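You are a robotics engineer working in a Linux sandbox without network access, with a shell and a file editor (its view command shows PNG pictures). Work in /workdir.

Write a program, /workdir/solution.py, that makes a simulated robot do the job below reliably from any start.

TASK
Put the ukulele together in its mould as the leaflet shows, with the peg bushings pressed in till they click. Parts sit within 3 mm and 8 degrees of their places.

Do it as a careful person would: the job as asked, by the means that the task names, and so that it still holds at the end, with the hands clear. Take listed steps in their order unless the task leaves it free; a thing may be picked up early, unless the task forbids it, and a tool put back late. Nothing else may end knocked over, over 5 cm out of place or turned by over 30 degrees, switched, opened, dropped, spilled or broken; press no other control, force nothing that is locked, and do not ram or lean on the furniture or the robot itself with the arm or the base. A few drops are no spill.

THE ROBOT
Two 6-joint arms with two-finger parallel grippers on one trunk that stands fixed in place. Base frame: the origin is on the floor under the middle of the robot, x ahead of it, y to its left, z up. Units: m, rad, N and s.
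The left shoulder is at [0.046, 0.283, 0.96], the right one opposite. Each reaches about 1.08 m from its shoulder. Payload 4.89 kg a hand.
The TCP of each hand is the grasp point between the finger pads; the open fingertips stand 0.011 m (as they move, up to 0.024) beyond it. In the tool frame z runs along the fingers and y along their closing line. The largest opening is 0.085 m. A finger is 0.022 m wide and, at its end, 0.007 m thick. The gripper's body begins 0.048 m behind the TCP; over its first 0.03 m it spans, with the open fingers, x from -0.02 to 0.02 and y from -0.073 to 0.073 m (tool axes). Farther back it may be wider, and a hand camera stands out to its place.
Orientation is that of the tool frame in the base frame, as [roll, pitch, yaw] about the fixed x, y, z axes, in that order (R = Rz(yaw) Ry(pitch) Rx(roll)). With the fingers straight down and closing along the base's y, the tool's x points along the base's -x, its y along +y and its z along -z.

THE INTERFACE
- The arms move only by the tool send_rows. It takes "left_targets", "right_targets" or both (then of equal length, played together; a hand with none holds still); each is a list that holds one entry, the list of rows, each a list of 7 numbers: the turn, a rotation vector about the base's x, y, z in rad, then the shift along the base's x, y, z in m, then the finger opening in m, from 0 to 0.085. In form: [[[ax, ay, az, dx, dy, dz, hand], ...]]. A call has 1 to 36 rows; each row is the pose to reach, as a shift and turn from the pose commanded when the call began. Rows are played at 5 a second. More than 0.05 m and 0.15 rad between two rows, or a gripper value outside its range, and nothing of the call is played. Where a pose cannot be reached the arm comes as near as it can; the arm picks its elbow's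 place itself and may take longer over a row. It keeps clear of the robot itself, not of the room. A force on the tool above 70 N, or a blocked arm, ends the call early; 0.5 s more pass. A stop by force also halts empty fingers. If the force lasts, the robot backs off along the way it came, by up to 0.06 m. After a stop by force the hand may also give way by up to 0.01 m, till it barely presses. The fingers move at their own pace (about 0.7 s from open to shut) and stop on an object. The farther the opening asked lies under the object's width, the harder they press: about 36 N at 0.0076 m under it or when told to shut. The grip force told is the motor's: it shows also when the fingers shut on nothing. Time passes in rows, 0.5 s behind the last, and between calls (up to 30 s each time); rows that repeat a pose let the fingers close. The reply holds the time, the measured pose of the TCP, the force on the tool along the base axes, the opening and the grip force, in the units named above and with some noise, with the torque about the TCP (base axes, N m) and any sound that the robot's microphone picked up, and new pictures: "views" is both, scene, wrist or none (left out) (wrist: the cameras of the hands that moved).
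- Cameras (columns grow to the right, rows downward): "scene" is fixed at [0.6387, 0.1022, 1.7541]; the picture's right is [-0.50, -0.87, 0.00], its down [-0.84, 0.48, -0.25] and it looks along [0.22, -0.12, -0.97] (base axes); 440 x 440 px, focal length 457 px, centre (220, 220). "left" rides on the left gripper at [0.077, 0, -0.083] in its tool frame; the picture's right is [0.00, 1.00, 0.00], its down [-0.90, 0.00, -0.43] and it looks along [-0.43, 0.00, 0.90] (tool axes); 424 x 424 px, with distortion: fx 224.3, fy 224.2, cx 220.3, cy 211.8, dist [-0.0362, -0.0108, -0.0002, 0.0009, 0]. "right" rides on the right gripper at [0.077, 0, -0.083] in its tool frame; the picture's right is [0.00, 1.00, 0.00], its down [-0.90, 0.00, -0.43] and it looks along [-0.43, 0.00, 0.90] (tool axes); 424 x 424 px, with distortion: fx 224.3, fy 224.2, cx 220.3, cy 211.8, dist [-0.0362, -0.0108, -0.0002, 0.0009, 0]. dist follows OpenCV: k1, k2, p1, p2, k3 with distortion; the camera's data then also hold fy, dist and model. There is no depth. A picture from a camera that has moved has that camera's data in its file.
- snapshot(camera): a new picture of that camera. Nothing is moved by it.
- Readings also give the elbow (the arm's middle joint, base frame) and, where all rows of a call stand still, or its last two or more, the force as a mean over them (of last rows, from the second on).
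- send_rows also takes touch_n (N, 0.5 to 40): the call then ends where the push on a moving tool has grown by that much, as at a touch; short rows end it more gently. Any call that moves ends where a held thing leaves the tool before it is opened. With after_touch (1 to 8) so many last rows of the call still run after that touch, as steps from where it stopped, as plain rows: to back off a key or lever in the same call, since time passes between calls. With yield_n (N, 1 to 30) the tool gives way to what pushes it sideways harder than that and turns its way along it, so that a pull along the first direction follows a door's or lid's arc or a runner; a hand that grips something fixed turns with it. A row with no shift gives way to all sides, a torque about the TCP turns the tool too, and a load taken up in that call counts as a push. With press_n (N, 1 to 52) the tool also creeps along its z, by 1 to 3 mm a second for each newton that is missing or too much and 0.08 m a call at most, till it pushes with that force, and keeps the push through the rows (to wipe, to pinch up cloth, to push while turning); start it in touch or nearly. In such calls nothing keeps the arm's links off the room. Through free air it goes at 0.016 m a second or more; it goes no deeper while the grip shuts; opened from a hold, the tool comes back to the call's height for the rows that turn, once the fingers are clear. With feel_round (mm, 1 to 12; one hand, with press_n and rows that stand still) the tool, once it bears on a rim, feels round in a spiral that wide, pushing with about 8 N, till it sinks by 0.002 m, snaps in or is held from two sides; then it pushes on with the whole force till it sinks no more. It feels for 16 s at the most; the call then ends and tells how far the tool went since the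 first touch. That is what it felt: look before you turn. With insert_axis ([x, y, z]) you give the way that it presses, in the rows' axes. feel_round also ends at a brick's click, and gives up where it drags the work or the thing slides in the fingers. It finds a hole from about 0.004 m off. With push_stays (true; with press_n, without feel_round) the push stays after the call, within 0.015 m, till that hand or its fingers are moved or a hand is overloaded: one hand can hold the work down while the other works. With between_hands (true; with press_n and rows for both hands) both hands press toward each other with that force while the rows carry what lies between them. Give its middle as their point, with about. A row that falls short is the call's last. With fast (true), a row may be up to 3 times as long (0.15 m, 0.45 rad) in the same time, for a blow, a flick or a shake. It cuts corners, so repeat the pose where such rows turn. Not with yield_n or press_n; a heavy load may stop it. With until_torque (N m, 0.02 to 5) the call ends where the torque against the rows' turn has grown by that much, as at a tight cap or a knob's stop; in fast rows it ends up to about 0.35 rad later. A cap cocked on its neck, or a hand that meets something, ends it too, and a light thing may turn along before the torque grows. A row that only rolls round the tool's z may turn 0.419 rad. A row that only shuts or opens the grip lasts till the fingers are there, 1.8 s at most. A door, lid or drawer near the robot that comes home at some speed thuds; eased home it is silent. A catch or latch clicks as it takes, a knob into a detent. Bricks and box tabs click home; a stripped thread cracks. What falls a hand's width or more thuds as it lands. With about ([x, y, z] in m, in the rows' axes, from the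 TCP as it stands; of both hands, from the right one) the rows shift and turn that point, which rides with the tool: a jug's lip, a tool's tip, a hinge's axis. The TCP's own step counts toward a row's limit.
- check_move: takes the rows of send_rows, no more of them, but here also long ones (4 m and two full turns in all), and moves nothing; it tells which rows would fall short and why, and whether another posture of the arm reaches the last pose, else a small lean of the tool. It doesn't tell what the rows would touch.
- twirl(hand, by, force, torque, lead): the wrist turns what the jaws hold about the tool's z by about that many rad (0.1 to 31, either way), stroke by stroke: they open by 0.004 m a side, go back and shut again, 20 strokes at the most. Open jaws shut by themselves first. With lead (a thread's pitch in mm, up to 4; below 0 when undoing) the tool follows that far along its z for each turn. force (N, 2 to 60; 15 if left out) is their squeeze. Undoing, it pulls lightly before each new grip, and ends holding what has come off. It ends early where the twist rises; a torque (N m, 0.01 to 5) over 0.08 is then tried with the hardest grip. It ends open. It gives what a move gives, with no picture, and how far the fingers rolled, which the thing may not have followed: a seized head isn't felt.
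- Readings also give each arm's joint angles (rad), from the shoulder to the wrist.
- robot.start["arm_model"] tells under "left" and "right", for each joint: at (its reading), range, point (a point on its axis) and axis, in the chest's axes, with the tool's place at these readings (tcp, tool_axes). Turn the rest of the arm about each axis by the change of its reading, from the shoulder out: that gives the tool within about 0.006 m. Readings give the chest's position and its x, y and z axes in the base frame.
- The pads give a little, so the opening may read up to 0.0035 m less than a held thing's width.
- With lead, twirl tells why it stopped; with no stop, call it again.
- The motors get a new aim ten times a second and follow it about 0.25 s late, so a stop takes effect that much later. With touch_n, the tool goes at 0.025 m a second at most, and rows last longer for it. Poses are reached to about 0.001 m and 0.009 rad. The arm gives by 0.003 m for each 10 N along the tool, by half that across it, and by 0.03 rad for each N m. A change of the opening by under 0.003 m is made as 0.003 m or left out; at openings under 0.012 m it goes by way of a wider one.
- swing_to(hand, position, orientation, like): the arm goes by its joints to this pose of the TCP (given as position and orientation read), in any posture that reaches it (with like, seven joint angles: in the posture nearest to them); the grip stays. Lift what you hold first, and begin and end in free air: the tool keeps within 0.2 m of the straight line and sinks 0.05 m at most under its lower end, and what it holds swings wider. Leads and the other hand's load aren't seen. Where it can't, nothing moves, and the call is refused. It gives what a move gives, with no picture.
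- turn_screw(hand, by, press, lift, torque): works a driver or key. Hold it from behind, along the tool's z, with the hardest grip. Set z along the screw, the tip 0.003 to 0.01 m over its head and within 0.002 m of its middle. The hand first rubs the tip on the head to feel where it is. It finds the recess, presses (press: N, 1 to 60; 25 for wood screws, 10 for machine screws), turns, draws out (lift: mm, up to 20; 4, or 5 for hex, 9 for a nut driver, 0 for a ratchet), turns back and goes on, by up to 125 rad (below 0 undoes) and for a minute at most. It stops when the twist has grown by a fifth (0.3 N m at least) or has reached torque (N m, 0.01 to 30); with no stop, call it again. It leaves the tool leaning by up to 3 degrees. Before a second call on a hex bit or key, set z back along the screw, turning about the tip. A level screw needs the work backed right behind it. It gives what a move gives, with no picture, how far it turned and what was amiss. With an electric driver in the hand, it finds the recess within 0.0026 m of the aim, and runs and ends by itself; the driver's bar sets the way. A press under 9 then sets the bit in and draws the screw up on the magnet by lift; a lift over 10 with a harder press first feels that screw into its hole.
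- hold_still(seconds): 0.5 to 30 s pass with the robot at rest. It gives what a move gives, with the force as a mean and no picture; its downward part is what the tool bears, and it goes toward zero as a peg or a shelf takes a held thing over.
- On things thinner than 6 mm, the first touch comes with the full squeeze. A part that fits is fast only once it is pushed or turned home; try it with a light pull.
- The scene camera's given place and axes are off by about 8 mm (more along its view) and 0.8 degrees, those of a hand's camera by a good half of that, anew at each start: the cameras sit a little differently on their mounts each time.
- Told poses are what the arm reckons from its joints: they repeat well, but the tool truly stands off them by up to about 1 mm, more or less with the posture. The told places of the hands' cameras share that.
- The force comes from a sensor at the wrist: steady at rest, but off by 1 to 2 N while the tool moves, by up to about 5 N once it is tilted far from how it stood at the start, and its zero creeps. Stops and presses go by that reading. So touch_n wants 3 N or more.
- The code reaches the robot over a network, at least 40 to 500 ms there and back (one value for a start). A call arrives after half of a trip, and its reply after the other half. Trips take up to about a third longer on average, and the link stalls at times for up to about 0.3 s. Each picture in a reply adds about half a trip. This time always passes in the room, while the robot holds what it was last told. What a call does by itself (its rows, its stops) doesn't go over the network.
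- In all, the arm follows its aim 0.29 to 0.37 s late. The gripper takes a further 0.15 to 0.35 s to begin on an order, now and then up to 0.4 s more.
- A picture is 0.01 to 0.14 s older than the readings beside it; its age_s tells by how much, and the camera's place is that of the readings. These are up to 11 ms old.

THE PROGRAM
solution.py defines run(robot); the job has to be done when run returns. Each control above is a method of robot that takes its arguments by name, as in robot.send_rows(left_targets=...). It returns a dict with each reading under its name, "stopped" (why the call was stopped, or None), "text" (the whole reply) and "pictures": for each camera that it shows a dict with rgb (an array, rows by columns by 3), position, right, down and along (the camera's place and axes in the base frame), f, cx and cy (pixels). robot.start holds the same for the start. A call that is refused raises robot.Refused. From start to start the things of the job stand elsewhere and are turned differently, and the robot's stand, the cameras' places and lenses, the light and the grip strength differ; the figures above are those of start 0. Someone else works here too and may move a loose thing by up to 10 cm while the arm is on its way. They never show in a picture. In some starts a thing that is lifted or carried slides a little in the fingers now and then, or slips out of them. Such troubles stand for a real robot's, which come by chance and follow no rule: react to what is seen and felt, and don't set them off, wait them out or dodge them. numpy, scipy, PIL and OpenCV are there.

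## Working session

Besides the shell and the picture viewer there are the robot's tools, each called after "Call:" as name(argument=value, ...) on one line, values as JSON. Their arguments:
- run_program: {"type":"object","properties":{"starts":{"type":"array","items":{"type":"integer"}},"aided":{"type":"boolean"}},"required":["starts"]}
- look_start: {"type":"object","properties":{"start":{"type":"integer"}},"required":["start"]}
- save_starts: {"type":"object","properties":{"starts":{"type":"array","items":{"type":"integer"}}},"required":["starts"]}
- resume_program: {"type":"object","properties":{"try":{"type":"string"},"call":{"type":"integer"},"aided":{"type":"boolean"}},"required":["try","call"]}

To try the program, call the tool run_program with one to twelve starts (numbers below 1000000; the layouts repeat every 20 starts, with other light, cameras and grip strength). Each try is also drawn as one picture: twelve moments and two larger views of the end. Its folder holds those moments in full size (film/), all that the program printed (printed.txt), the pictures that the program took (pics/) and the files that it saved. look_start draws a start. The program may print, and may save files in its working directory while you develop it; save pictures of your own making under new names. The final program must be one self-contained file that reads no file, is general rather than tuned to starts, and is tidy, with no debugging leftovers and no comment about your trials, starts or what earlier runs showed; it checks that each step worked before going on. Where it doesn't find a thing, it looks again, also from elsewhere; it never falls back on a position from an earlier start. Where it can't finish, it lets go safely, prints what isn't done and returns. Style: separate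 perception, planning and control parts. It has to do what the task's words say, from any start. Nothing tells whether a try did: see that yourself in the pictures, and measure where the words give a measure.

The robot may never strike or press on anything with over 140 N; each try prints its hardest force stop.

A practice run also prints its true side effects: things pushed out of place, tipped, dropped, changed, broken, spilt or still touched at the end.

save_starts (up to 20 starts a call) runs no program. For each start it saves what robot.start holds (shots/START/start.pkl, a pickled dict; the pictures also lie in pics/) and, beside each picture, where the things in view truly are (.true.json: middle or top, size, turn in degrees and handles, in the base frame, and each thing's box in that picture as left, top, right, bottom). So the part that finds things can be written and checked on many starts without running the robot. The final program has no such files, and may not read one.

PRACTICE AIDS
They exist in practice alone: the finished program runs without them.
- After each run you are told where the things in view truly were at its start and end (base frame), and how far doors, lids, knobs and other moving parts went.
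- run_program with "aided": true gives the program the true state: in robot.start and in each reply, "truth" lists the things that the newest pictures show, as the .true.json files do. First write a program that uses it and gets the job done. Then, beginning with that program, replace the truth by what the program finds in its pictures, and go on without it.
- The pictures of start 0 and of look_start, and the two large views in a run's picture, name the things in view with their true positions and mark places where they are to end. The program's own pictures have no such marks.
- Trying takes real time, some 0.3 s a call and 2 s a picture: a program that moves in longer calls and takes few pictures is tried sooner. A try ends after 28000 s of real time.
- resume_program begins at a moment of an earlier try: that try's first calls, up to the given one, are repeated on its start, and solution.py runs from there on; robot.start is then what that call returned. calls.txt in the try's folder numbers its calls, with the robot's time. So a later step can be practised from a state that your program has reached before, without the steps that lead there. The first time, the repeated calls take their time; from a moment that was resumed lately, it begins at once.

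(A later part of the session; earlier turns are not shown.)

```bash
cd /workdir/dev/src; cat a_base.py c_edges.py d_hand.py
```

```text
"""Assembles the soprano ukulele in its mould, in the order of the leaflet.

The file has five parts: geometry, the kit's drawings, perception, planning and control.
Lengths are in metres and angles in radians, except in the drawings, which are in millimetres.
"""
from copy import copy
from dataclasses import dataclass, field
from functools import lru_cache

import cv2
import numpy as np
from scipy.interpolate import CubicSpline
from scipy.spatial import ConvexHull
from scipy.spatial.transform import Rotation

# ======================================================================================
# Geometry
# ======================================================================================

MM = 1e-3
DEG = np.pi / 180
X, Y, Z = np.eye(3)


def unit(v):
    v = np.asarray(v, float)
    return v / np.maximum(np.linalg.norm(v, axis=-1, keepdims=True), 1e-12)


def turn(vector):
    """The rotation matrix of a rotation vector."""
    return Rotation.from_rotvec(np.asarray(vector, float)).as_matrix()


def turn_vector(matrix):
    return Rotation.from_matrix(matrix).as_rotvec()


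def wrap(angle, period=2 * np.pi):
    return (angle + period / 2) % period - period / 2


def heading(angle):
    return np.array([np.cos(angle), np.sin(angle), 0.0])


def bearing(vector):
    return float(np.arctan2(vector[1], vector[0]))


class Pose:
    """A rigid placement: position p and rotation matrix R."""

    def __init__(self, p=(0, 0, 0), R=None):
        self.p = np.array(p, float)
        self.R = np.eye(3) if R is None else np.array(R, float)

    @staticmethod
    def level(p, yaw):
        return Pose(p, turn(Z * yaw))

    def __matmul__(self, other):
        return Pose(self.p + self.R @ other.p, self.R @ other.R)

    def __call__(self, points):
        return np.asarray(points) @ self.R.T + self.p

    @property
    def inv(self):
        return Pose(-self.p @ self.R, self.R.T)

    @property
    def yaw(self):
        return bearing(self.R[:, 0])

    @property
    def tilt(self):
        return float(np.arccos(np.clip(self.R[2, 2], -1, 1)))

    def shifted(self, step):
        return Pose(self.p + step, self.R)

    def nudged(self, twist):
        """This pose shifted along and turned about its own axes."""
        return self @ Pose(twist[:3], turn(twist[3:]))




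# ======================================================================================
# Drawings of the gripper and the kit
# ======================================================================================

@dataclass
class Edges:
    """Sample points on the outlines that a part shows, in the part's own frame."""
    point: np.ndarray
    tangent: np.ndarray
    outward: np.ndarray
    tint: np.ndarray

    @staticmethod
    def join(parts):
        return Edges(*(np.concatenate([getattr(e, name) for e in parts])
                       for name in ("point", "tangent", "outward", "tint")))

    def only(self, chosen):
        return Edges(self.point[chosen], self.tangent[chosen], self.outward[chosen],
                     self.tint[chosen])


# How the inside of an outline differs from its outside, as weights on log red, green, blue.
LIGHTER = np.array([0.35, 0.45, 0.2])
DARKER = -LIGHTER
REDDER = np.array([1.0, -1.0, 0.0])
WARMER = np.array([0.7, 0.0, -0.7])
PALER = 0.6 * (LIGHTER + WARMER)
EITHER = np.zeros(3)


class Outline:
    """A level line through corners (mm), with the inside on its left.

    With a depth it is the top of a wall. Where that wall faces the camera, 'facing' says
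    whether its "top" edge, its "foot" or "none" of them is to be matched.
    """

    def __init__(self, corners, z, tint, closed=True, depth=0.0, facing="top", pitch=2.0,
                 margin=0.8):
        corners = np.asarray(corners, float)
        ends = np.roll(corners, -1, 0)
        points, tangents = [], []
        for a, b in list(zip(corners, ends))[:None if closed else -1]:
            length = np.linalg.norm(b - a)
            count = max(1, round((length - 2 * margin) / pitch))
            at = margin + (np.arange(count) + 0.5) / count * (length - 2 * margin)
            points.append(a + np.outer(at / length, b - a))
            tangents.append(np.tile(unit(b - a), (count, 1)))
        points, tangents = np.concatenate(points), np.concatenate(tangents)
        tangents = np.c_[tangents, np.zeros(len(points))]
        self.edges = Edges(np.c_[points, np.full(len(points), z)] * MM, tangents,
                           np.cross(tangents, Z), np.tile(tint, (len(points), 1)))
        self.depth, self.facing = depth * MM, facing

    def __call__(self, eye):
        e = self.edges
        if self.facing == "top":
            return e
        faces = np.sum((eye - e.point) * e.outward, 1) > 0
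        if self.facing == "none":
            return e.only(~faces)
        return Edges(e.point - np.outer(faces, Z * self.depth), e.tangent, e.outward, e.tint)


def ring(x, y, diameter, z, tint, count=14, **wall):
    angles = np.arange(count) * 2 * np.pi / count
    radius = diameter / 2 / np.cos(np.pi / count)
    corners = np.c_[x + radius * np.cos(angles), y + radius * np.sin(angles)]
    return Outline(corners, z, tint, pitch=99, margin=0, **wall)


def box(x, y, length, width, z, tint, **wall):
    corners = np.array([(-1, -1), (1, -1), (1, 1), (-1, 1)]) * (length / 2, width / 2) + (x, y)
    return Outline(corners, z, tint, **wall)


def both_sides(corners, z, tint, **wall):
    """An open line on the side of negative y, and its mirror image."""
    corners = np.asarray(corners, float)
    return [Outline(c, z, tint, closed=False, **wall) for c in (corners, corners[::-1] * (1, -1))]


def curve(knots, inset=0.0, count=90):
    """A smooth line through the knots, moved to its left by inset."""
    knots = np.asarray(knots, float)
    marks = np.r_[0, np.cumsum(np.linalg.norm(np.diff(knots, axis=0), axis=1))]
    spline, at = CubicSpline(marks, knots), np.linspace(0, marks[-1], count)
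    return spline(at) + inset * unit(spline(at, 1))[:, ::-1] * (-1, 1)


class Shape:
    """The outlines by which a part is recognised."""

    def __init__(self, *outlines):
        self.outlines = outlines

    def __call__(self, eye):
        return Edges.join([outline(eye) for outline in self.outlines])

    def above(self, level):
        """What shows of a part that is sunk in up to this level (mm)."""
        return Shape(*[outline.above(level * MM) if isinstance(outline, Silhouette) else outline
                       for outline in self.outlines])

    def on_any_ground(self, eye):
        """The same edges, whichever side of them is the lighter."""
        edges = self(eye)
        return Edges(edges.point, edges.tangent, edges.outward, 0 * edges.tint)


def line(a, b, outward, tint, count=8):
    """A straight edge from a to b (mm) that is always in view."""
    points = np.linspace(a, b, count) * MM
    edges = Edges(points, *(np.tile(v, (count, 1)) for v in (unit(np.subtract(b, a)), outward, tint)))
    return lambda eye: edges


def prism(corners, low, high):
    """The corner points of an upright convex piece."""
    return np.array([(x, y, z) for z in (low, high) for x, y in corners]) * MM


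def block(x, y, length, width, low, high):
    return prism(np.array([(-1, -1), (1, -1), (1, 1), (-1, 1)]) * (length / 2, width / 2) + (x, y), low, high)


def turned(*profile, x=0.0, y=0.0):
    """The points of a convex piece with round sections, each given as (diameter, z)."""
    angles = np.arange(24) * np.pi / 12
    return np.array([(x + d / 2 * np.cos(a), y + d / 2 * np.sin(a), z) for d, z in profile for a in angles]) * MM


class Silhouette:
    """The outer outline of convex pieces, as seen from any side."""

    def __init__(self, pieces, tint, pitch=1.2):
        self.pieces, self.tint, self.pitch = pieces, tint, pitch * MM

    def above(self, level):
        pieces = [np.maximum(piece, (-1, -1, level)) for piece in self.pieces if piece[:, 2].max() > level]
        return Silhouette(pieces, self.tint, self.pitch / MM)

    def __call__(self, eye):
        ahead = unit(np.concatenate(self.pieces).mean(0) - eye)
        across = np.linalg.svd(ahead[None])[2][1:]
        across[1] = np.cross(ahead, across[0])

        def flat(points):
            return np.float32(1e3 * (points - eye) @ across.T / ((points - eye) @ ahead)[:, None])

        rims = [piece[cv2.convexHull(flat(piece), returnPoints=False)[:, 0]] for piece in self.pieces]
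        found = []
        for rim in rims:
            steps = np.roll(rim, -1, 0) - rim
            seen = np.linalg.norm(np.cross(steps, ahead), axis=1) + 1e-9
            marks = np.r_[0, np.cumsum(seen)]
            at = np.arange(self.pitch / 2, marks[-1], self.pitch)
            side = np.searchsorted(marks, at) - 1
            points = rim[side] + steps[side] * ((at - marks[side]) / seen[side])[:, None]
            edges = Edges(points, unit(steps[side]), unit(np.cross(steps[side], points - eye)),
                          np.tile(self.tint, (len(at), 1)))
            others = [flat(other) for other in rims if other is not rim]
            found.append(edges.only(np.array([
                all(cv2.pointPolygonTest(other, tuple(map(float, p)), True) < -4 for other in others)
                for p in flat(points)], bool)))
        return Edges.join(found)


# The gripper, in its tool frame.
CAMERA_MOUNT = Pose([0.0769, 0, -0.0834], [[0, -0.9026, -0.4305], [1, 0, 0], [0, -0.4305, 0.9026]])
WIDEST = 0.085
FINGER_WIDTH = 0.022


def fingertip(opening):
    """How far the fingertips stand beyond the TCP; they swing forward as they close."""
    return np.sqrt(0.0575 ** 2 - (0.037 - (WIDEST - opening) / 2) ** 2) - 0.033


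def hand_pieces(opening):
    """The gripper as convex pieces: fingers, their links, the body and the camera."""
    y, tip = opening / 2 / MM, fingertip(opening) / MM
    sections = [
        (11, [(y, tip), (y + 7, tip), (y + 7, tip - 38), (y, tip - 38)]),
        (8, [(y + 7, tip - 4), (y + 13, tip - 8), (y + 16, tip - 38), (y + 2, tip - 38)]),
        (14, [(y + 2, tip - 36), (y + 14, tip - 36), (y + 31, tip - 48), (y + 31, tip - 57), (y + 2, tip - 52)]),
        (20, [(y + 1, tip - 42), (y + 8, tip - 38), (y + 15, tip - 45), (21, -78), (6, -74)]),
        (14, [(y + 20, tip - 47), (y + 31, tip - 48), (58 + y / 4, -62 - y / 2), (58 + y / 4, -95), (28, -90)]),
    ]
    pieces = [np.array([(x, side * a, b) for x in (-half, half) for a, b in corners]) * MM
              for half, corners in sections for side in (-1, 1)]
    return pieces + [block(0, 0, 62, 32, -80, -58), turned((76, -63), (76, -190))]


CAMERA_HOUSING = block(70, 0, 64, 56, -135, -70)


def finger_edges(opening):
    """The edges of the fingers that show in the hand's own camera."""
    y, tip = opening / 2 / MM, fingertip(opening) / MM
    lines = []
    for side in (-1, 1):
        for a, b, outward, tint, count in [
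                ((-11, 0.08, -7), (-11, 0.08, -30), -X, DARKER, 8),
                ((-5, -0.12, -0.38), (4, -0.12, -0.38), Z, DARKER, 5),
                ((11, 1.43, -8), (11, 1.43, -33), -Y, LIGHTER, 8),
                ((11, 6.64, -18), (11, 6.64, -33), Y, LIGHTER, 8),
                ((11, 2.5, -37.5), (11, 5.8, -37.5), -Z, LIGHTER, 4)]:
            mirror = np.array([1, side, 1])
            lines.append(line(np.add(a, (0, y, tip)) * mirror, np.add(b, (0, y, tip)) * mirror,
                              outward * mirror, tint, count))
    return Shape(*lines)
```

```bash
cd /workdir/dev/src; cat e_kit.py
```

```text
@dataclass(eq=False)
class Pinch:
    """Where a part may be held (mm). Without a closing line it is round and any will do.

    'depth' is how far below the point the fingers reach, 'gap' how much wider they come.
    """
    point: tuple
    closing: np.ndarray | None
    width: float
    depth: float
    gap: float = 9.0


@dataclass(eq=False)
class Kind:
    """The drawing of a part, with its underside at z = 0.

    'rests' are the heights (mm) above the bench at which it may stand, 'pocket' is how deep it
    stands in the tray, 'turns' the number of ways round that it fits (0: any) and 'grain' the
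    mesh (mm) on which it is searched. 'slant' is how far (degrees) it may lie from level.
    """
    name: str
    shape: Shape
    pieces: list
    pinches: list = field(default_factory=list)
    rests: tuple = (0,)
    pocket: float = 0.0
    turns: int = 1
    grain: float = 3.0
    slant: float = 0.1

    def __post_init__(self):
        self.corners = np.concatenate(self.pieces)
        self.middle = (self.corners.min(0) + self.corners.max(0)) / 2
        self.radius = np.linalg.norm(self.corners - self.middle, axis=1).max()


def mirrored(points):
    return np.r_[points, np.asarray(points)[::-1] * (1, -1)]


# The mould, the body, the soundboard and the neck share their x and y: x runs from the neck
# joint toward the tail.
WAIST = np.array([(0.55, 0), (0.71, 15), (1.87, 31.88), (4.93, 42.54), (12.63, 53.31), (25.27, 61.23),
                  (42, 64.15), (59.9, 61.59), (77.88, 55.55), (94.01, 52.26), (110.41, 55.45),
                  (130.38, 66.26), (152.04, 77.89), (178, 82.15), (202.09, 77.72), (220.28, 65.27),
                  (232.86, 46.37), (239.81, 22.25), (240.28, 0)]) * (1, -1)
HEAD = np.array([(-289.14, 0), (-285.5, 10.18), (-281.48, 20), (-276.96, 25.92), (-266, 28.06),
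                 (-240, 27.83), (-217.96, 26.29), (-209.62, 24.26), (-204.59, 20)]) * (1, -1)
PEG_PLACES = [(x, y) for x in (-260.8, -223.85) for y in (15, -15)]
NOTCHES = [(42.88, 61), (178.81, 79)]
PIN_ROW = (21, 7, -7, -21)
BOARD, NEST, REST, RIM = 12, 37.1, 51.7, 64.3
NECK_TOP, HEAD_TOP, BRIDGE_TOP = 52.1, 49.25, 8.5


def draw_mould():
    side, lining, inner = curve(WAIST), curve(WAIST, 2.0), curve(WAIST, 7.5)
    outlines = [box(x, y, 16.5, 7.05, NEST, DARKER) for x, y in PEG_PLACES]
    outlines += [
        box(-242.33, 0, 77.2, 60.5, NEST, LIGHTER, pitch=5, margin=4),
        Outline([(23.5, -45), (23.5, 45)], RIM, LIGHTER, closed=False, pitch=4),
        Outline([(227.5, 35), (227.5, -35)], RIM, LIGHTER, closed=False, pitch=4),
        *both_sides([(12.7, 0), (12.7, -9.7), (0, -7)], RIM, LIGHTER, pitch=1.5, margin=1.5)]
    for stretch in (lining[4:21], lining[25:60], lining[64:]):
        outlines += both_sides(stretch, RIM, LIGHTER, pitch=99)
    for x, y in NOTCHES:
        for cheek in ([(x - 3.75, -y), (x - 3.75, 4 - y)], [(x + 3.75, 4 - y), (x + 3.75, -y)]):
            outlines += both_sides(cheek, RIM, LIGHTER, pitch=1, margin=0.5)
    pieces = [block(-158, 0, 274, 71, 0, BOARD),
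              prism(mirrored([(-21, -35), (-13, -84), (128, -94), (257, -94)]), 0, BOARD),
              block(-242.33, 0, 77.2, 60.5, BOARD, NEST), block(-159, 0, 24, 32, BOARD, REST),
              prism(mirrored(side[side[:, 0] < 24]), BOARD, RIM),
              prism(mirrored(side[side[:, 0] > 227]), BOARD, RIM)]
    for y in (-1, 1):
        pieces += [prism(np.r_[side[k:k + 5], inner[k:k + 5]] * (1, y), BOARD, RIM) for k in range(16, 80, 4)]
        pieces += [turned((7, BOARD), (7, 74), x=x, y=y * out) for x, out in ((11.5, 58), (95, 56.5), (221, 72))]
    return Kind("mould", Shape(*outlines), pieces)


def draw_base_board():
    """What shows of the mould beside the neck."""
    return Shape(*both_sides([(-195, -35.2), (-23, -35.2)], BOARD, PALER, facing="none", pitch=4),
                 *both_sides([(-20.5, -40), (-14, -80)], BOARD, PALER, facing="none"),
                 *both_sides([(-11, -84.2), (20, -84.2)], BOARD, PALER, facing="none", pitch=3))


def draw_hollow():
    """The open body as it shows from afar: red inside its pale lining."""
    inner = curve(WAIST, 7.5, 36)
    inner = mirrored(inner[(inner[:, 0] > 23.5) & (inner[:, 0] < 228)])
    return Kind("body", Shape(Outline(inner, RIM, REDDER, pitch=9)), [prism(inner, 0, RIM)], grain=4)


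def draw_soundboard():
    side = curve(WAIST)
    shape = Shape(ring(82.8, 0, 43.3, 2.5, DARKER, count=40),
                  *[ring(164.3, y, 4.8, 2.5, DARKER, count=10) for y in PIN_ROW],
                  *both_sides(side[3:], 2.5, LIGHTER, pitch=99, facing="none"),
                  *both_sides([(13.4, 0), (13.4, -10.56), (0, -7.75)], 2.5, LIGHTER, pitch=2, margin=1.5, facing="none"))
    pieces = [prism(mirrored(bout[::3]), 0, 2.5) for bout in (side[side[:, 0] < 100], side[side[:, 0] > 90])]
    pinches = []
    for outer in mirrored(side[8:12]):
        closing = unit(np.array([82.8, 0]) - outer)
        width = np.linalg.norm(np.array([82.8, 0]) - outer) - 21
        pinches.append(Pinch((*(outer + closing * width / 2), 1.25), np.r_[closing, 0], width, 4.5, 12))
    return Kind("soundboard", shape, pieces, pinches, rests=(12, 0))


def draw_neck():
    head = curve(HEAD, count=30)
    shape = Shape(*[ring(x, y, 8.3, HEAD_TOP, DARKER) for x, y in PEG_PLACES],
                  *[ring(x, 0, 3.0, NECK_TOP + 2, LIGHTER, count=10) for x in (-14.82, -170.76)],
                  *both_sides([(-190, -18.06), (0, -22.54), (0, -6), (12.07, -8.5), (12.07, 0)], NECK_TOP, REDDER,
                              facing="none", pitch=3),
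                  *both_sides(head, HEAD_TOP, REDDER, facing="none", pitch=99))
    pieces = [prism(mirrored(head[::3]), 37, HEAD_TOP), block(-197.3, 0, 3.6, 35, NECK_TOP, NECK_TOP + 3),
              prism(mirrored([(-205, -18), (0, -22.54)]), 32, NECK_TOP),
              block(-20, 0, 40, 43, 0, NECK_TOP), block(6, 0, 12, 17, 0, NECK_TOP)]
    return Kind("neck", shape, pieces, [Pinch((x, 0, NECK_TOP - 6), Y, 45 + x * 0.047, 10, 14) for x in (-115, -100)],
                slant=0.4)


def draw_fretboard():
    corners = mirrored([(-114.5, -17.96), (114.5, -23.51)])
    shape = Shape(Outline(corners, 4.7, REDDER, facing="none", pitch=4),
                  *[ring(x, 0, 4.6, 4.7, LIGHTER, count=10) for x in (-35.67, -6.63, 31.15, 81.22)],
                  *[ring(x, 0, 3.5, 4.7, DARKER, count=8) for x in (-95.3, 60.68)])
    pinches = [Pinch((x, 0, 3), Y, 41.5 + x * 0.048, 3.2, 12) for x in (0, -20, 20)]
    return Kind("fretboard", shape, [prism(corners, 0, 5)], pinches, rests=(12, 0), grain=2)


def draw_bridge():
    body = block(0, 0, 24, 70, 0, BRIDGE_TOP)
    shape = Shape(Silhouette([body], REDDER, 2.5), box(-6, 0, 3.53, 50.7, BRIDGE_TOP, DARKER, pitch=3),
                  *[ring(5.55, y, 5.1, BRIDGE_TOP, DARKER - REDDER, count=10) for y in PIN_ROW],
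                  *[ring(0, y, 3.5, BRIDGE_TOP, DARKER - REDDER, count=8) for y in (-30, 30)])
    pinches = [Pinch((0, 0, 5.5), X, 24, 4.2), Pinch((0, 0, 5.5), Y, 70, 4.2)]
    return Kind("bridge", shape, [body], pinches, rests=(0, 14), grain=1.5)


def draw_bar(name, width, length, height, pinches, **more):
    body = block(0, 0, width, length, 0, height)
    return Kind(name, Shape(Silhouette([body], PALER, min(2.5, width / 2.5))), [body], pinches, turns=2, **more)


def draw_brace(name, length):
    pinches = [Pinch((0, y, 8), X, 7, 6.3) for y in (0, -20, 20, -40, 40)]
    return draw_bar(name, 7, length, 11.7, pinches, rests=(8, 4, 0), grain=2, slant=4)


def draw_peg():
    pieces = [block(0, 0, 16, 6.4, 0, 12.5), turned((13.1, 12.5), (13.1, 27.1)), turned((5, 27.1), (5, 50.6))]
    shape = Shape(Silhouette(pieces[1:], EITHER), ring(0, 0, 13.1, 27.1, WARMER), ring(0, 0, 3, 50.6, LIGHTER, count=8))
    return Kind("tuning peg", shape, pieces, [Pinch((0, 0, 21), None, 13.1, 7)], rests=(4, 0), pocket=10, turns=2, grain=1.2)


def draw_bushing():
    pieces = [turned((7.8, 0), (7.8, 6.8)), turned((12.4, 6.8), (12.4, 9.7))]
    shape = Shape(Silhouette(pieces, WARMER), ring(0, 0, 5.6, 9.7, DARKER, count=12))
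    return Kind("peg bushing", shape, pieces, [Pinch((0, 0, 8.2), None, 12.4, 3.5, 7)], rests=(14, 0), turns=0, grain=1.2)


def draw_pin():
    egg = [(7.8 * np.sqrt(1 - t * t), 25.5 + 5.5 * t) for t in (-0.85, -0.7, -0.4, 0, 0.4, 0.7, 0.88)]
    pieces = [turned((4.2, 0), (4.5, 21)), turned(*egg)]
    shape = Shape(Silhouette(pieces, DARKER), ring(0, 0, 2.8, 30.3, LIGHTER, count=8))
    return Kind("bridge pin", shape, pieces, [Pinch((0, 0, 25.5), None, 7.8, 5)], rests=(4,), pocket=10, turns=0, grain=1.0)


def draw_tray():
    posts = [(x, 18) for x in (38, 74, 110, 146)]
    shape = Shape(box(0, 0, 341, 68, 14, np.array([0, -1.0, 1.0]), pitch=8, facing="none"),
                  *[ring(x, y, 4.5, 20, WARMER, count=8) for x, y in posts])
    return Kind("tray", shape, [block(0, 0, 341, 68, 0, 14), *[turned((5, 14), (5, 21), x=x, y=y) for x, y in posts]], grain=2)


def draw_rack():
    shape = Shape(*[box(x, 0, 10, 56, 8, REDDER, pitch=3) for x in (-40, 40)], box(0, 0, 70, 18, 4, WARMER, pitch=4))
    return Kind("rack", shape, [block(-40, 0, 10, 56, 0, 8), block(40, 0, 10, 56, 0, 8), block(0, 0, 70, 18, 0, 4)],
                turns=2, grain=2)


MOULD, HOLLOW, TRAY, RACK = draw_mould(), draw_hollow(), draw_tray(), draw_rack()
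SOUNDBOARD, NECK, FRETBOARD, BRIDGE = draw_soundboard(), draw_neck(), draw_fretboard(), draw_bridge()
SHORT_BRACE, LONG_BRACE = draw_brace("short brace", 122), draw_brace("long brace", 158)
PEG, BUSHING, PIN = draw_peg(), draw_bushing(), draw_pin()
NUT = draw_bar("nut", 4.8, 35.5, 9.5, [Pinch((0, 0, 7.3), X, 4.8, 3)], rests=(11, 0), pocket=3, grain=1.2)
SADDLE = draw_bar("saddle", 3, 49.6, 11.3, [Pinch((0, 0, 8.8), X, 3, 3.6)], rests=(11, 0), pocket=3, grain=1.2)


@dataclass
class Press:
    """How a part is pushed home: at which height (mm) on its axis, with what opening and force."""
    height: float
    opening: float
    force: float
    clicks: bool = False


@dataclass(eq=False)
class Step:
    """One part's way into its host. All heights are in millimetres.

    The part meets its host at 'entry' above its seat, where its 'keys' have to be within
    'play' of their places. It may be let go 'early' above its seat, and hides up to 'sunk'.
    """
    kind: Kind
    host: Kind
    place: tuple
    entry: float
    keys: list
    play: float = 0.25
    early: float = 0.0
    sunk: float = 0.0
    press: Press | None = None
    landmarks: Shape | None = None

    @property
    def seat(self):
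        return Pose(np.array(self.place) * MM)


def leaflet():
    """The steps in the order of the leaflet."""
    steps = [Step(kind, MOULD, (x, 0, RIM - 11.7), 11.7, [(0, -y), (0, y)], sunk=11)
             for kind, (x, y) in zip((SHORT_BRACE, LONG_BRACE), NOTCHES)]
    steps += [Step(SOUNDBOARD, MOULD, (0, 0, RIM), 9.7, [(10, 0), (220, 0)], play=0.45, early=3.5)]
    steps += [Step(PEG, MOULD, (x, y, NEST - 12.5), 12.5, [(-7, 0), (7, 0)], sunk=12.5) for x, y in PEG_PLACES]
    steps += [Step(NECK, MOULD, (0, 0, RIM + 2.5 - NECK_TOP), NECK_TOP, [(6, 0)], play=0.3, landmarks=draw_base_board())]
    steps += [Step(BUSHING, NECK, (x, y, HEAD_TOP - 6.8), 18.1, [(0, 0)], early=3, sunk=6.8, press=Press(9.7, 8, 32, True))
              for x, y in PEG_PLACES]
    steps += [Step(FRETBOARD, NECK, (-75.5, 0, NECK_TOP), 4.5, [(-95, 0), (61, 0)], play=0.35, early=1),
              Step(BRIDGE, SOUNDBOARD, (158.75, 0, 2.5), 4.5, [(0, -30), (0, 30)]),
              Step(NUT, NECK, (-192.7, 0, NECK_TOP), 5, [(0, -15), (0, 15)], early=1.5, sunk=3),
              Step(SADDLE, BRIDGE, (-6, 0, BRIDGE_TOP - 5), 5, [(0, -24), (0, 24)], early=0.5, sunk=5)]
    steps += [Step(PIN, BRIDGE, (5.55, y, BRIDGE_TOP - 20.5), 20.5, [(0, 0)], early=11, sunk=20.5, press=Press(30.3, 0, 12))
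              for y in PIN_ROW]
    return steps
```

```bash
cd /workdir/dev/src; cat f_picture.py g_search.py
```

```text
# ======================================================================================
# Perception
# ======================================================================================

EDGE_NOISE = 0.5


def told_pose(data):
    axes = np.transpose([data["right"], data["down"], data["along"]])
    return Pose(data["position"], Rotation.from_matrix(axes).as_matrix())


class Picture:
    """A picture with its lens and the pose of its camera (x right, y down, z ahead)."""

    def __init__(self, data, camera, tool=None, opening=None):
        self.camera, self.tool, self.opening = camera, tool, opening
        self.rgb = np.asarray(data["rgb"], np.float32)
        self.log = np.log(cv2.GaussianBlur(self.rgb, (0, 0), 0.6) + 12)
        self.focal = np.array([data["f"], data.get("fy", data["f"])])
        self.centre = np.array([data["cx"], data["cy"]]) - 0.5
        self.distortion = np.array(data.get("dist", np.zeros(5)), float)
        self.clear = np.ones(self.rgb.shape[:2], np.uint8)

    def pixels(self, points):
        """Where points, given in the camera's frame, show in the picture."""
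        depth = np.maximum(points[..., 2], 5 * MM)
        x, y = points[..., 0] / depth, points[..., 1] / depth
        k1, k2, p1, p2, k3 = self.distortion
        r = np.minimum(x * x + y * y, 3.0)
        gain = 1 + r * (k1 + r * (k2 + r * k3))
        bent = np.stack([x * gain + 2 * p1 * x * y + p2 * (r + 2 * x * x),
                         y * gain + p1 * (r + 2 * y * y) + 2 * p2 * x * y], -1)
        return bent * self.focal + self.centre

    def aim(self, mount):
        """Places the camera of a hand's picture on its mount, and hides the hand."""
        self.camera = self.tool @ mount
        self.clear[:] = 1
        self.hide(self.tool, hand_pieces(self.opening))

    def uncovered(self):
        """A copy in which nothing is hidden."""
        other = copy(self)
        other.clear = np.ones_like(self.clear)
        return other

    def project(self, points):
        return self.pixels(self.camera.inv(points))

    def hide(self, pose, pieces, margin=2):
        """Notes that these pieces cover what lies behind them."""
        placed = self.camera.inv @ pose
        for piece in pieces:
            points = placed(piece)
            points = points[points[:, 2] > 0.01]
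            if len(points) > 2:
                outline = cv2.convexHull(np.int32(np.rint(self.pixels(points))))
                cv2.fillConvexPoly(self.clear, outline, 0)
                cv2.polylines(self.clear, [outline], True, 0, 2 * margin + 1)

    def sample(self, image, pixels, how=cv2.INTER_LINEAR):
        grid = np.asarray(pixels, np.float32).reshape(len(pixels), -1, 2)
        values = cv2.remap(image, grid, None, how)
        return values.reshape(pixels.shape[:-1] + image.shape[2:])

    def shows(self, pixels):
        size = np.array(self.clear.shape[::-1])
        inside = np.all((pixels > 4) & (pixels < size - 5), -1)
        return inside & (self.sample(self.clear, pixels, cv2.INTER_NEAREST) > 0)

    def view_of(self, point):
        """How well a point shows: 0 if not at all, more from near and from above."""
        sight = self.camera.p - point
        return float(self.shows(self.project(point[None]))[0] * unit(sight)[2] ** 2 / np.linalg.norm(sight))

    def normals(self, edges, placed):
        """The pixels of the edges of a part (placed in the camera's frame) and their normals."""
        at = self.pixels(placed(edges.point))
        along = self.pixels(placed(edges.point + edges.tangent * 0.2 * MM)) - at
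        out = self.pixels(placed(edges.point + edges.outward * 0.2 * MM)) - at
        normal = unit(along[:, ::-1] * (1, -1))
        return at, normal * np.where(np.sum(normal * out, 1) < 0, -1, 1)[:, None]

    def find_edges(self, at, normal, tint, span):
        """Looks along each normal for a step of the right tint.

        Returns how far out each step lies, in pixels, and a weight that is 0 where none is.
        """
        offsets = np.arange(-span - 1.5, span + 1.6, 0.5)
        line = at[:, None] + offsets[None, :, None] * normal[:, None]
        side = normal[:, None, ::-1] * (0.7, -0.7)
        colour = sum(self.sample(self.rgb, line + k * side, cv2.INTER_CUBIC) for k in (-1, 0, 1)) / 3
        log = np.log(np.maximum(colour, 0) + 12)
        change = log[:, :-4] - log[:, 4:]
        right_way = np.einsum("nkc,nc->nk", change, tint)
        right_way += ~tint.any(1)[:, None] * np.abs(change).mean(2)
        slope = np.linalg.norm(colour[:, :-4] + colour[:, 1:-3] - colour[:, 3:-1] - colour[:, 4:], axis=2)
        offsets = offsets[2:-2]
        peak = (slope[:, 1:-1] >= slope[:, :-2]) & (slope[:, 1:-1] > slope[:, 2:])
        merit = np.sqrt(np.maximum(right_way[:, 1:-1], 0)) * peak
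        merit *= np.exp(-0.5 * (offsets[1:-1] / (0.8 * span)) ** 2)
        best = np.argmax(merit, 1) + 1
        rows = np.arange(len(at))
        low, mid, high = (slope[rows, best + k] for k in (-1, 0, 1))
        between = 0.25 * (low - high) / np.minimum(low - 2 * mid + high, -1e-6)
        weight = np.clip((right_way[rows, best] - 0.04) / 0.12, 0, 1) * peak[rows, best - 1]
        return offsets[best] + np.clip(between, -0.25, 0.25), weight


@dataclass
class Fit:
    """What a fit found: its values, the share of edges matched and how sure the values are."""
    values: np.ndarray
    match: float
    seen: int
    spread: np.ndarray


def fit_edges(views, prior, spans=(5, 3, 2, 1.5, 1.5), start=None):
    """Finds the values that lay model edges on the edges in pictures.

    Each view is (picture, shape, place), where place(values) is the pose of the shape in
    that camera's frame. The values are expected near 0, give or take 'prior'.
    """
    prior = np.asarray(prior, float)
    values = np.zeros(len(prior)) if start is None else np.array(start, float)
    free = np.flatnonzero(prior > 0)
    spread = prior.copy()
    for span in spans:
        slopes, offsets, weights = [np.zeros((0, len(free)))], [np.zeros(0)], [np.zeros(0)]
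        for picture, shape, place in views:
            placed = place(values)
            edges = shape(placed.inv.p)
            edges = edges.only(picture.shows(picture.pixels(placed(edges.point))))
            if not len(edges.point):
                continue
            at, normal = picture.normals(edges, placed)
            offset, weight = picture.find_edges(at, normal, edges.tint, span)
            steps = np.eye(len(prior))[free] * 1e-5
            moved = [picture.pixels(place(values + step)(edges.point)) - at for step in steps]
            slopes.append(np.einsum("pnk,nk->np", np.reshape(moved, (-1, len(at), 2)), normal) / 1e-5)
            offsets.append(offset)
            weights.append(weight)
        slope, offset, weight = map(np.concatenate, (slopes, offsets, weights))
        step = np.zeros(len(free))
        for softness in (1.0, 0.5, 0.3, 0.25, 0.25):
            miss = offset - slope @ step
            trust = weight / (1 + (miss / (softness * span)) ** 2) ** 2 / EDGE_NOISE ** 2
            normal_matrix = slope.T @ (slope * trust[:, None]) + np.diag(prior[free] ** -2)
            step = np.linalg.solve(normal_matrix,
                                   slope.T @ (trust * offset) - values[free] / prior[free] ** 2)
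        values[free] += step
        spread[free] = np.sqrt(np.diag(np.linalg.inv(normal_matrix)))
    matched = (np.abs(offset - slope @ step) < 0.8) & (weight > 0.2)
    return Fit(values, float(matched.sum() / max(len(matched), 1)), len(matched), spread)


def refit(shape, pose, pivot, pictures, prior, spans=(4, 2.5, 1.5, 1.5), start=None):
    """Moves the pose about the pivot's axes till the shape lies on its edges in the pictures."""
    local = pivot.inv @ pose
    views = [(picture, shape, lambda twist, eye=picture.camera.inv: eye @ pivot.nudged(twist) @ local)
             for picture in pictures]
    fit = fit_edges(views, prior, spans, start)
    return pivot.nudged(fit.values) @ local, fit


def sureness(across, up, tilt, yaw):
    """A prior for refit, from millimetres and degrees."""
    return np.array([across * MM, across * MM, up * MM, tilt * DEG, tilt * DEG, yaw * DEG])


class Chart:
    """The edges of some pictures, laid onto level planes over a rectangle of the bench."""

    def __init__(self, pictures, low, high, grain):
        self.pictures, self.low, self.grain = pictures, np.array(low[:2]), grain
        xs, ys = (np.arange(a, b, grain) for a, b in zip(low[:2], high[:2]))
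        self.cells = np.stack(np.meshgrid(xs, ys), -1)
        self.planes, self.slopes = {}, {}

    def plane(self, level):
        """Each picture's log colours on this plane, with how well it sees each cell."""
        if level not in self.planes:
            coarse = np.dstack([self.cells[::4, ::4], np.full(self.cells[::4, ::4].shape[:2], level)])
            self.planes[level] = []
            for picture in self.pictures:
                sight = picture.camera.p - coarse
                maps = np.dstack([picture.project(coarse), unit(sight)[..., 2] ** 4]).astype(np.float32)
                maps = cv2.warpAffine(maps, np.array([[4.0, 0, 0], [0, 4, 0]]), self.cells.shape[1::-1],
                                      borderMode=cv2.BORDER_REPLICATE)
                weight = picture.shows(maps[..., :2]) * maps[..., 2]
                if weight.any():
                    blur = 0.4 * self.grain * picture.focal[0] / abs(sight[0, 0, 2])
                    colours = picture.sample(cv2.GaussianBlur(picture.log, (0, 0), blur), maps[..., :2])
                    self.planes[level].append((colours, weight))
        return self.planes[level]

    def slope(self, level, tint):
        """The direction in which the tint falls off on this plane, of length near 1 at an edge."""
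        if (level, tint) not in self.slopes:
            total, weights = np.zeros((2, *self.cells.shape[:2]), np.float32), 0.02
            for colours, weight in self.plane(level):
                grey = colours @ np.float32(tint)
                fall = np.array([cv2.Sobel(grey, cv2.CV_32F, *way, scale=-1 / 8) for way in ((1, 0), (0, 1))])
                total += fall * (weight / (np.hypot(*fall) + 0.025))
                weights = weights + weight
            self.slopes[level, tint] = total / weights
        return self.slopes[level, tint]


def balanced(edges):
    """A choice of the edges, with shares such that a part's ends count as much as its sides."""
    main = np.linalg.eigh(edges.outward.T @ edges.outward)[1][:, 2]
    is_side = np.abs(edges.outward @ main) > 0.7
    groups = [np.flatnonzero(member) for member in (is_side, ~is_side)]
    groups = [group[::len(group) // 40 + 1] for group in groups]
    return edges.only(np.concatenate(groups)), np.concatenate([np.full(len(group), 0.5 / len(group)) for group in groups])


def search(pictures, kind, stances, low, high, count=1, yaws=None):
    """The likeliest poses of a part whose middle lies between two corners, with their scores.

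    A stance is a pose of the part with its middle over the origin; it is tried at the given
    yaws, else at all.
    """
    grain = kind.grain * MM
    pad = int(kind.radius / grain) + 2
    chart = Chart(pictures, np.subtract(low, pad * grain), np.add(high, pad * grain), grain)
    rows, columns = np.array(chart.cells.shape[:2]) - 2 * pad
    best, choice, tried = np.full((rows, columns), -1, np.float32), np.zeros((rows, columns), int), []
    for stance in stances:
        edges = kind.shape(stance.inv(stance.p * Z + Z))
        edges, shares = balanced(edges.only(edges.tint.any(1)))
        points, normals = stance(edges.point), unit(edges.outward @ stance.R.T * (1, 1, 0)) * shares[:, None]
        slopes = [chart.slope(round(z / 0.003) * 0.003, tuple(tint)) for z, tint in zip(points[:, 2], edges.tint)]
        arm = np.hypot(*points[:, :2].T).max()
        span = 2 * np.pi / (kind.turns or 1) if stance.tilt < 0.1 else 2 * np.pi
        every = np.arange(0, span, 1.4 * grain / arm) if arm > 0.008 else [0.0]
        for yaw in every if yaws is None else yaws:
            spin = Pose.level((0, 0, 0), yaw)
            score = np.zeros((rows, columns), np.float32)
            for (i, j, _), normal, slope in zip(np.rint(spin(points) / grain).astype(int) + pad, spin(normals), slopes):
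                for axis in (0, 1):
                    cv2.scaleAdd(slope[axis, j:j + rows, i:i + columns], normal[axis], score, score)
            choice[score > best] = len(tried)
            np.maximum(best, score, out=best)
            tried.append(spin @ stance)
    found = []
    for _ in range(count):
        row, column = np.unravel_index(best.argmax(), best.shape)
        place = chart.cells[row + pad, column + pad]
        found.append((float(best[row, column]), tried[choice[row, column]].shifted(np.r_[place, 0])))
        cv2.circle(best, (int(column), int(row)), int(min(kind.radius, 0.009) / grain) + 1, -1, -1)
    return found


def standing(kind, height, R=np.eye(3)):
    """The stance of a part that is turned by R and rests at this height."""
    return Pose(np.r_[-(R @ kind.middle)[:2], height - (kind.corners @ R[2]).min()], R)


def pivot_of(kind, pose):
    """Level axes at the part's middle."""
    return Pose.level(pose(kind.middle), bearing(pose.R[:, 1]) - np.pi / 2)


def find_mould(scene):
    """The pose of the mould, roughly, from the scene camera's picture."""
    eye, along = scene.camera.p, scene.camera.R[:, 2]
    found = []
    for height in np.arange(0.55, 0.96, 0.05):
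        middle = eye + along * (height - eye[2]) / along[2]
        found += search([scene], HOLLOW, [standing(HOLLOW, height)], middle - 0.4, middle + 0.4)
    pose = max(found, key=lambda entry: entry[0])[1]
    ray = unit(pose(HOLLOW.middle) - eye)
    tries = [pose.shifted(ray * step) for step in np.arange(-0.06, 0.061, 0.02)]
    fits = [refit(MOULD.shape, start, pivot_of(HOLLOW, start), [scene], sureness(15, 20, 0, 3), (3, 2, 1.5, 1))
            for start in tries]
    return max(fits, key=lambda entry: entry[1].match)
```

```bash
cd /workdir/dev/src; cat h_bench.py m_kinematics.py n_relief.py
```

```text
MOUNT_PRIOR = np.array([4, 4, 8, 7, 7, 7]) * MM


def fit_fingers(picture):
    """How a hand's camera sits, from the look of its fingers alone, as a twist of the mount."""
    views = [(picture, finger_edges(picture.opening), lambda twist: CAMERA_MOUNT.nudged(twist).inv)]
    sideways = (-7, -3.5, 0, 3.5, 7)
    starts = [np.r_[x, y, z, 0, 0, 0] * MM for x in sideways for y in sideways for z in (-14, -7, 0, 7, 14)]
    fits = [fit_edges(views, MOUNT_PRIOR * (1, 1, 1, 0, 0, 0), (4, 2), start) for start in starts]
    fits = [fit_edges(views, MOUNT_PRIOR, (3, 2, 1.5), fit.values) for fit in sorted(fits, key=lambda f: -f.match)[:8]]
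    return max(fits, key=lambda fit: fit.match).values


def calibrate(pictures, mould):
    """Finds how a hand's camera sits, and where the mould stands, from several views of it."""
    fingers = [picture.uncovered() for picture in pictures[:3]]
    twist = fit_fingers(fingers[0])
    for picture in pictures:
        picture.aim(CAMERA_MOUNT.nudged(twist))
    middle = mould(MOULD.middle)
    stances = [standing(MOULD, mould.p[2] + step) for step in np.arange(-30, 31, 7.5) * MM]
    mould = search(pictures, MOULD, stances, middle - 0.045, middle + 0.045, yaws=mould.yaw + np.arange(-4, 4.1, 0.5) * DEG)[0][1]
    views = [(picture, finger_edges(picture.opening), lambda v: CAMERA_MOUNT.nudged(v[:6]).inv) for picture in fingers]
    views += [(picture, MOULD.shape,
               lambda v, tool=picture.tool: (tool @ CAMERA_MOUNT.nudged(v[:6])).inv @ mould.nudged(v[6:]))
              for picture in pictures]
    fit = fit_edges(views, np.r_[MOUNT_PRIOR, sureness(5, 5, 0.03, 1)], (6, 4, 3, 2, 1.5, 1.5), np.r_[twist, np.zeros(6)])
    found = mould.nudged(fit.values[6:])
    return CAMERA_MOUNT.nudged(fit.values[:6]), Pose.level(found.p, found.yaw), fit


@dataclass(eq=False)
class Thing:
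    kind: Kind
    pose: Pose
    seated: bool = False

    @property
    def middle(self):
        return self.pose(self.kind.middle)

    @property
    def pieces(self):
        return [self.pose(piece) for piece in self.kind.pieces]


def cover(picture, things, level):
    """Hides what the things cover of all that lies under this level."""
    picture.hide(Pose(), [np.maximum(piece, (-9, -9, level)) for thing in things for piece in thing.pieces
                          if piece[:, 2].max() > level + 1.5 * MM], margin=1)


def best_views(pictures, point, count=3):
    return sorted(pictures, key=lambda picture: -picture.view_of(point))[:count]


def spot(pictures, kind, stances, low, high, count=1):
    """The poses of up to count parts of a kind between two corners, best first."""
    loose = kind.slant > 1
    prior = np.array([3 * MM, 3 * MM, (2 if loose else 0.3) * MM, kind.slant * DEG, min(kind.slant, 0.4) * DEG, 5 * DEG])
    found = []
    for score, pose in search(pictures, kind, stances, low, high, count + 4):
        if score > 0.35:
            pose, fit = refit(kind.shape.above(kind.pocket), pose, pivot_of(kind, pose),
                              best_views(pictures, pose(kind.middle)), prior, (6, 4, 3, 2, 1.5)[0 if loose else 2:])
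            if fit.match > 0.5:
                found.append((score * fit.match, pose))
    chosen = []
    for _, pose in sorted(found, key=lambda entry: -entry[0]):
        if all(np.linalg.norm(pose(kind.middle) - other(kind.middle)) > 0.007 for other in chosen):
            chosen.append(pose)
    return chosen[:count]


class Bench:
    """What is known to stand on the bench."""
    SEARCH_ORDER = [SOUNDBOARD, NECK, TRAY, FRETBOARD, RACK, LONG_BRACE, SHORT_BRACE, BRIDGE, SADDLE, NUT,
                    BUSHING, PEG, PIN]

    def __init__(self, mould):
        self.mould, self.floor = mould, mould.p[2]
        self.things = [Thing(MOULD, mould, seated=True)]

    def of_kind(self, kind, seated):
        return [thing for thing in self.things if thing.kind is kind and thing.seated == seated]

    def missing(self, kind):
        return (4 if kind in (PEG, BUSHING, PIN) else 1) - sum(thing.kind is kind for thing in self.things)

    def pieces(self, without=None):
        return [piece for thing in self.things if thing is not without for piece in thing.pieces]

    def stances(self, kind):
        found = [standing(kind, self.floor + rest * MM) for rest in kind.rests]
        if kind in (SHORT_BRACE, LONG_BRACE):
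            found += [standing(kind, self.floor + rest * MM, turn(Y * np.pi / 2)) for rest in (0, 8)]
        return found

    def take_stock(self, pictures, kinds=SEARCH_ORDER, around=None):
        """Looks in the pictures for all that is missing, on the whole bench or around a point."""
        corners = self.mould(np.array([(-400, -320, 0), (300, 170, 0)]) * MM)
        low, high = (corners.min(0), corners.max(0)) if around is None else (around - 0.13, around + 0.13)
        masked = []
        for kind in filter(self.missing, kinds):
            for thing in self.things:
                if thing not in masked and thing.kind not in (TRAY, RACK):
                    masked.append(thing)
                    for picture in pictures:
                        picture.hide(thing.pose, thing.kind.pieces, margin=0)
            for pose in spot(pictures, kind, self.stances(kind), low, high, self.missing(kind)):
                self.things.append(Thing(kind, self.squared(kind, pose)))

    def squared(self, kind, pose):
        """A peg in the tray hides its button, but the pocket holds that along the tray."""
        for tray in self.of_kind(TRAY, False):
            if kind is PEG and pose.p[2] > self.floor + 2 * MM:
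                return Pose.level(pose.p, tray.pose.yaw)
        return pose


def relocate(thing, pictures, bench):
    """The pose of a loose thing that should still lie where it was; None if it doesn't."""
    kind = thing.kind
    for picture in pictures:
        cover(picture, [other for other in bench.things if other is not thing], thing.pose(kind.corners)[:, 2].max())
    slant = kind.slant * DEG if len(pictures) > 1 else min(kind.slant, 0.4) * DEG
    yaw = 0 if kind.radius < 0.03 and kind.pinches[0].closing is None else 2 * DEG
    prior = [2 * MM, 2 * MM, 0.4 * MM + 0.02 * slant, slant, min(slant, 0.3 * DEG), yaw]
    pose, fit = refit(kind.shape.above(kind.pocket), thing.pose, pivot_of(kind, thing.pose), pictures, prior,
                      (6, 4, 2.5, 1.5, 1.5))
    return pose if fit.match > 0.5 and fit.seen > 10 else None


def measure_held(picture, kind, expected, point):
    """The pose of a part that should be in the fingers; None if it doesn't show there."""
    pivot = Pose.level(expected(point), bearing(picture.tool.R[:, 1]) - np.pi / 2)
    sway = 2 * DEG if kind is PIN else 0.5 * DEG
    prior = [1.5 * MM, 0.5 * MM, 0.4 * MM, sway, max(sway, 0.8 * DEG), 0.5 * DEG]
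    pose, fit = refit(kind.shape.on_any_ground, expected, pivot, [picture], prior, (4, 3, 2, 1.5, 1.5))
    return pose if fit.match > 0.5 and fit.seen > 5 else None


def measure_host(picture, shape, pose, point):
    """Where a seated part is, as this picture has it, most surely near the point."""
    prior = sureness(1.2, 0.6, 0.15, 0.3)
    found, fit = refit(shape, pose, Pose(point, pose.R), [picture], prior, (4, 3, 2, 1.5, 1.5))
    return found if fit.match > 0.4 and fit.seen > 10 else pose


def measure_seated(picture, step, seat):
    """The pose of a part that should be in its seat; None if it doesn't show there."""
    kind = step.kind
    yaw = 2 if kind.pinches[0].closing is not None else 0
    pose, fit = refit(kind.shape.above(step.sunk).on_any_ground, seat, pivot_of(kind, seat), [picture],
                      sureness(1.5, 0.5, 0.3, yaw), (4, 3, 2, 1.5, 1.5))
    return pose if fit.match > 0.45 and fit.seen > 5 else None


# ======================================================================================
# Planning
# ======================================================================================

def leaning(azimuth, lean, camera_ahead=True):
    """A tool that points down and by 'lean' toward 'azimuth', and closes across that way.

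    With the camera ahead, a lean of 25 degrees makes it look straight down.
    """
    down = np.diag([1.0, -1, -1] if camera_ahead else [-1.0, 1, -1])
    return turn(Z * azimuth) @ turn(-Y * lean) @ down


def looking(target, distance, R):
    """The tool pose with orientation R whose camera sees the target clear above the fingers."""
    camera = Pose(R=R) @ CAMERA_MOUNT
    return Pose(target - camera(unit([0, -0.27, 1]) * distance), R)


class Kinematics:
    """One arm in closed form.

    A posture is the azimuth of the arm's plane, the place of the first wrist joint in that
    plane, and the three wrist angles. Between two postures in reach, all lie in reach.
    """
    SPIN_MARGIN = 0.02
    STRETCH_MARGIN = 0.005

    def __init__(self, start, side):
        model = start["arm_model"][side]
        chest = Pose(start["chest position"], np.transpose(start["chest axes"]))
        base, shoulder, _, elbow, wrist, bend, _ = chest(np.array(model["point"]))
        across = chest.R @ model["axis"][1]
        across *= np.sign(across[1])
        tcp, along = chest(model["tcp"]), chest.R @ model["tool_axes"][2]
        self.base = base
        self.offset = (bend - base) @ across
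        self.hand = (tcp - bend) @ along
        self.link = np.linalg.norm(tcp - self.hand * along - bend)
        self.span = sum(np.linalg.norm(np.cross(a - b, across)) for a, b in ((elbow, shoulder), (wrist, elbow)))
        self.spin = model["range"][6][1]

    def posture(self, pose):
        along = pose.R[:, 2]
        centre = pose.p - self.hand * along - self.base
        azimuth = bearing(centre) - np.arcsin(self.offset / max(np.hypot(*centre[:2]), 0.2))
        ahead, across = heading(azimuth), heading(azimuth + np.pi / 2)
        link = unit(np.cross(along, across))
        wrist = centre - self.link * link
        return np.array([azimuth, wrist @ ahead, wrist[2], np.arctan2(link[2], link @ ahead),
                         np.arcsin(along @ across), np.arctan2(link @ pose.R[:, 1], -link @ pose.R[:, 0])])

    def pose(self, posture):
        azimuth, out, up, pitch, bend, spin = posture
        ahead, across = heading(azimuth), heading(azimuth + np.pi / 2)
        link = np.cos(pitch) * ahead + np.sin(pitch) * Z
        along = np.cos(bend) * np.cross(across, link) + np.sin(bend) * across
        R = np.c_[-link, np.cross(link, along), along] @ turn(Z * spin)
        centre = out * ahead + up * Z + self.offset * across + self.link * link
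        return Pose(self.base + centre + self.hand * along, R)

    def reaches(self, *poses):
        for pose in poses:
            _, out, up, pitch, bend, spin = self.posture(pose)
            if (not 0.25 < np.hypot(out, up) < self.span - self.STRETCH_MARGIN or abs(bend) > 1.2
                    or abs(spin) > self.spin - self.SPIN_MARGIN or not -1.0 < pitch < 1.7):
                return False
        return True

    def in_reach(self, pose):
        """The pose, drawn toward the shoulder if it is too far."""
        posture = self.posture(pose)
        posture[1:3] *= min(1.0, (self.span - self.STRETCH_MARGIN) / np.hypot(*posture[1:3]))
        return self.pose(posture)

    def route(self, start, end):
        """Poses from start to end, a row apart, that begin and end gently."""
        a, b = self.posture(start), self.posture(end)
        probe = [self.pose(a + (b - a) * k / 8) for k in range(9)]
        steps = [p.inv @ q for p, q in zip(probe, probe[1:])]
        rows = 8 * max(max(np.linalg.norm(s.p) / 0.046, np.linalg.norm(turn_vector(s.R)) / 0.14) for s in steps)
        pace = np.ones(int(rows) + 2)
        pace[[0, -1]] = 0.5
        return [self.pose(a + (b - a) * part) for part in np.cumsum(pace) / pace.sum()]


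def vantage(model, target, distance, swing=-22 * DEG):
    """A tool pose in reach that looks at the target as steeply as may be, or None.

    The tool is swung out of the arm's plane, since the wrist's spin ends in that plane.
    """
    for lean in np.arange(10, 62, 3) * DEG:
        pose = looking(target, distance, leaning(bearing(target - model.base) + swing, lean))
        if model.reaches(pose):
            return pose
    return None


def cloud(pieces, pitch):
    """Points all over convex pieces, about a pitch apart."""
    found = []
    for piece in pieces:
        faces = piece[ConvexHull(piece, qhull_options="QJ").simplices]
        count = int(np.ptp(piece, axis=0).max() / pitch) + 2
        shares = np.array([(i, j, count - i - j) for i in range(count + 1) for j in range(count + 1 - i)]) / count
        points = np.r_[piece, (shares @ faces).reshape(-1, 3)]
        found.append(points[np.unique(np.floor(points / pitch), axis=0, return_index=True)[1]])
        found.append(piece)
    return np.concatenate(found)


@lru_cache(maxsize=None)
def hand_cloud(opening_mm):
    """Points on the two fingers, and on the rest of the hand."""
    pieces = hand_pieces(opening_mm * MM)
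    return cloud(pieces[:4], 2 * MM), cloud(pieces[4:] + [CAMERA_HOUSING], 8 * MM)


@lru_cache(maxsize=None)
def part_cloud(kind):
    return cloud(kind.pieces, max(kind.radius / 15, 2 * MM))


class Relief:
    """How high things stand on the bench, as a map."""
    CORNER, SIZE = np.array([0.2, -0.8]), (1600, 1200)

    def __init__(self, floor, pieces):
        self.heights = np.full(self.SIZE, floor, np.float32)
        for piece in sorted(pieces, key=lambda piece: piece[:, 2].max()):
            outline = cv2.convexHull(np.int32((piece[:, :2] - self.CORNER) / MM * 16))
            cv2.fillConvexPoly(self.heights, outline, float(max(piece[:, 2].max(), floor)), shift=4)
        self.widened = {0: self.heights}

    def height(self, points, margin_mm=0):
        """The height of the highest thing within the margin of each point."""
        if margin_mm not in self.widened:
            disc = cv2.getStructuringElement(cv2.MORPH_ELLIPSE, (2 * margin_mm + 1,) * 2)
            self.widened[margin_mm] = cv2.dilate(self.heights, disc)
        cells = np.clip(np.rint((points[..., :2] - self.CORNER) / MM).astype(int), 0, np.array(self.SIZE[::-1]) - 1)
        return self.widened[margin_mm][cells[..., 1], cells[..., 0]]

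    def clearance(self, points, margin_mm=0):
        return float(np.min(points[..., 2] - self.height(points, margin_mm)))


def safe_route(model, relief, start, end, points):
    """A route that rises just enough for the points, given in the tool frame, to clear everything."""
    def raised(pose, level):
        return model.in_reach(pose.shifted(Z * max(0.0, level - pose(points)[:, 2].min())))

    for level in relief.heights.min() + np.arange(0.0, 0.26, 0.025):
        first, last = raised(start, level), raised(end, level)
        across = model.route(first, last)
        checked = [first] + across
        checked += [Pose((a.p + b.p) / 2, turn(turn_vector(b.R @ a.R.T) / 2) @ a.R) for a, b in zip(checked, across)]
        if all(relief.clearance(pose(points), 10) > 0.018 for pose in checked):
            break
    rise = model.route(start, first) if np.linalg.norm(first.p - start.p) > MM else []
    sink = model.route(last, end) if np.linalg.norm(last.p - end.p) > MM else []
    return rise + rise[-1:] + across + across[-1:] * bool(sink) + sink


def clear_of(relief, pose, points, margin):
    """The pose, raised if need be so that the points are the margin above everything."""
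    return pose.shifted(Z * max(0.0, margin - relief.clearance(pose(points), 4)))
```

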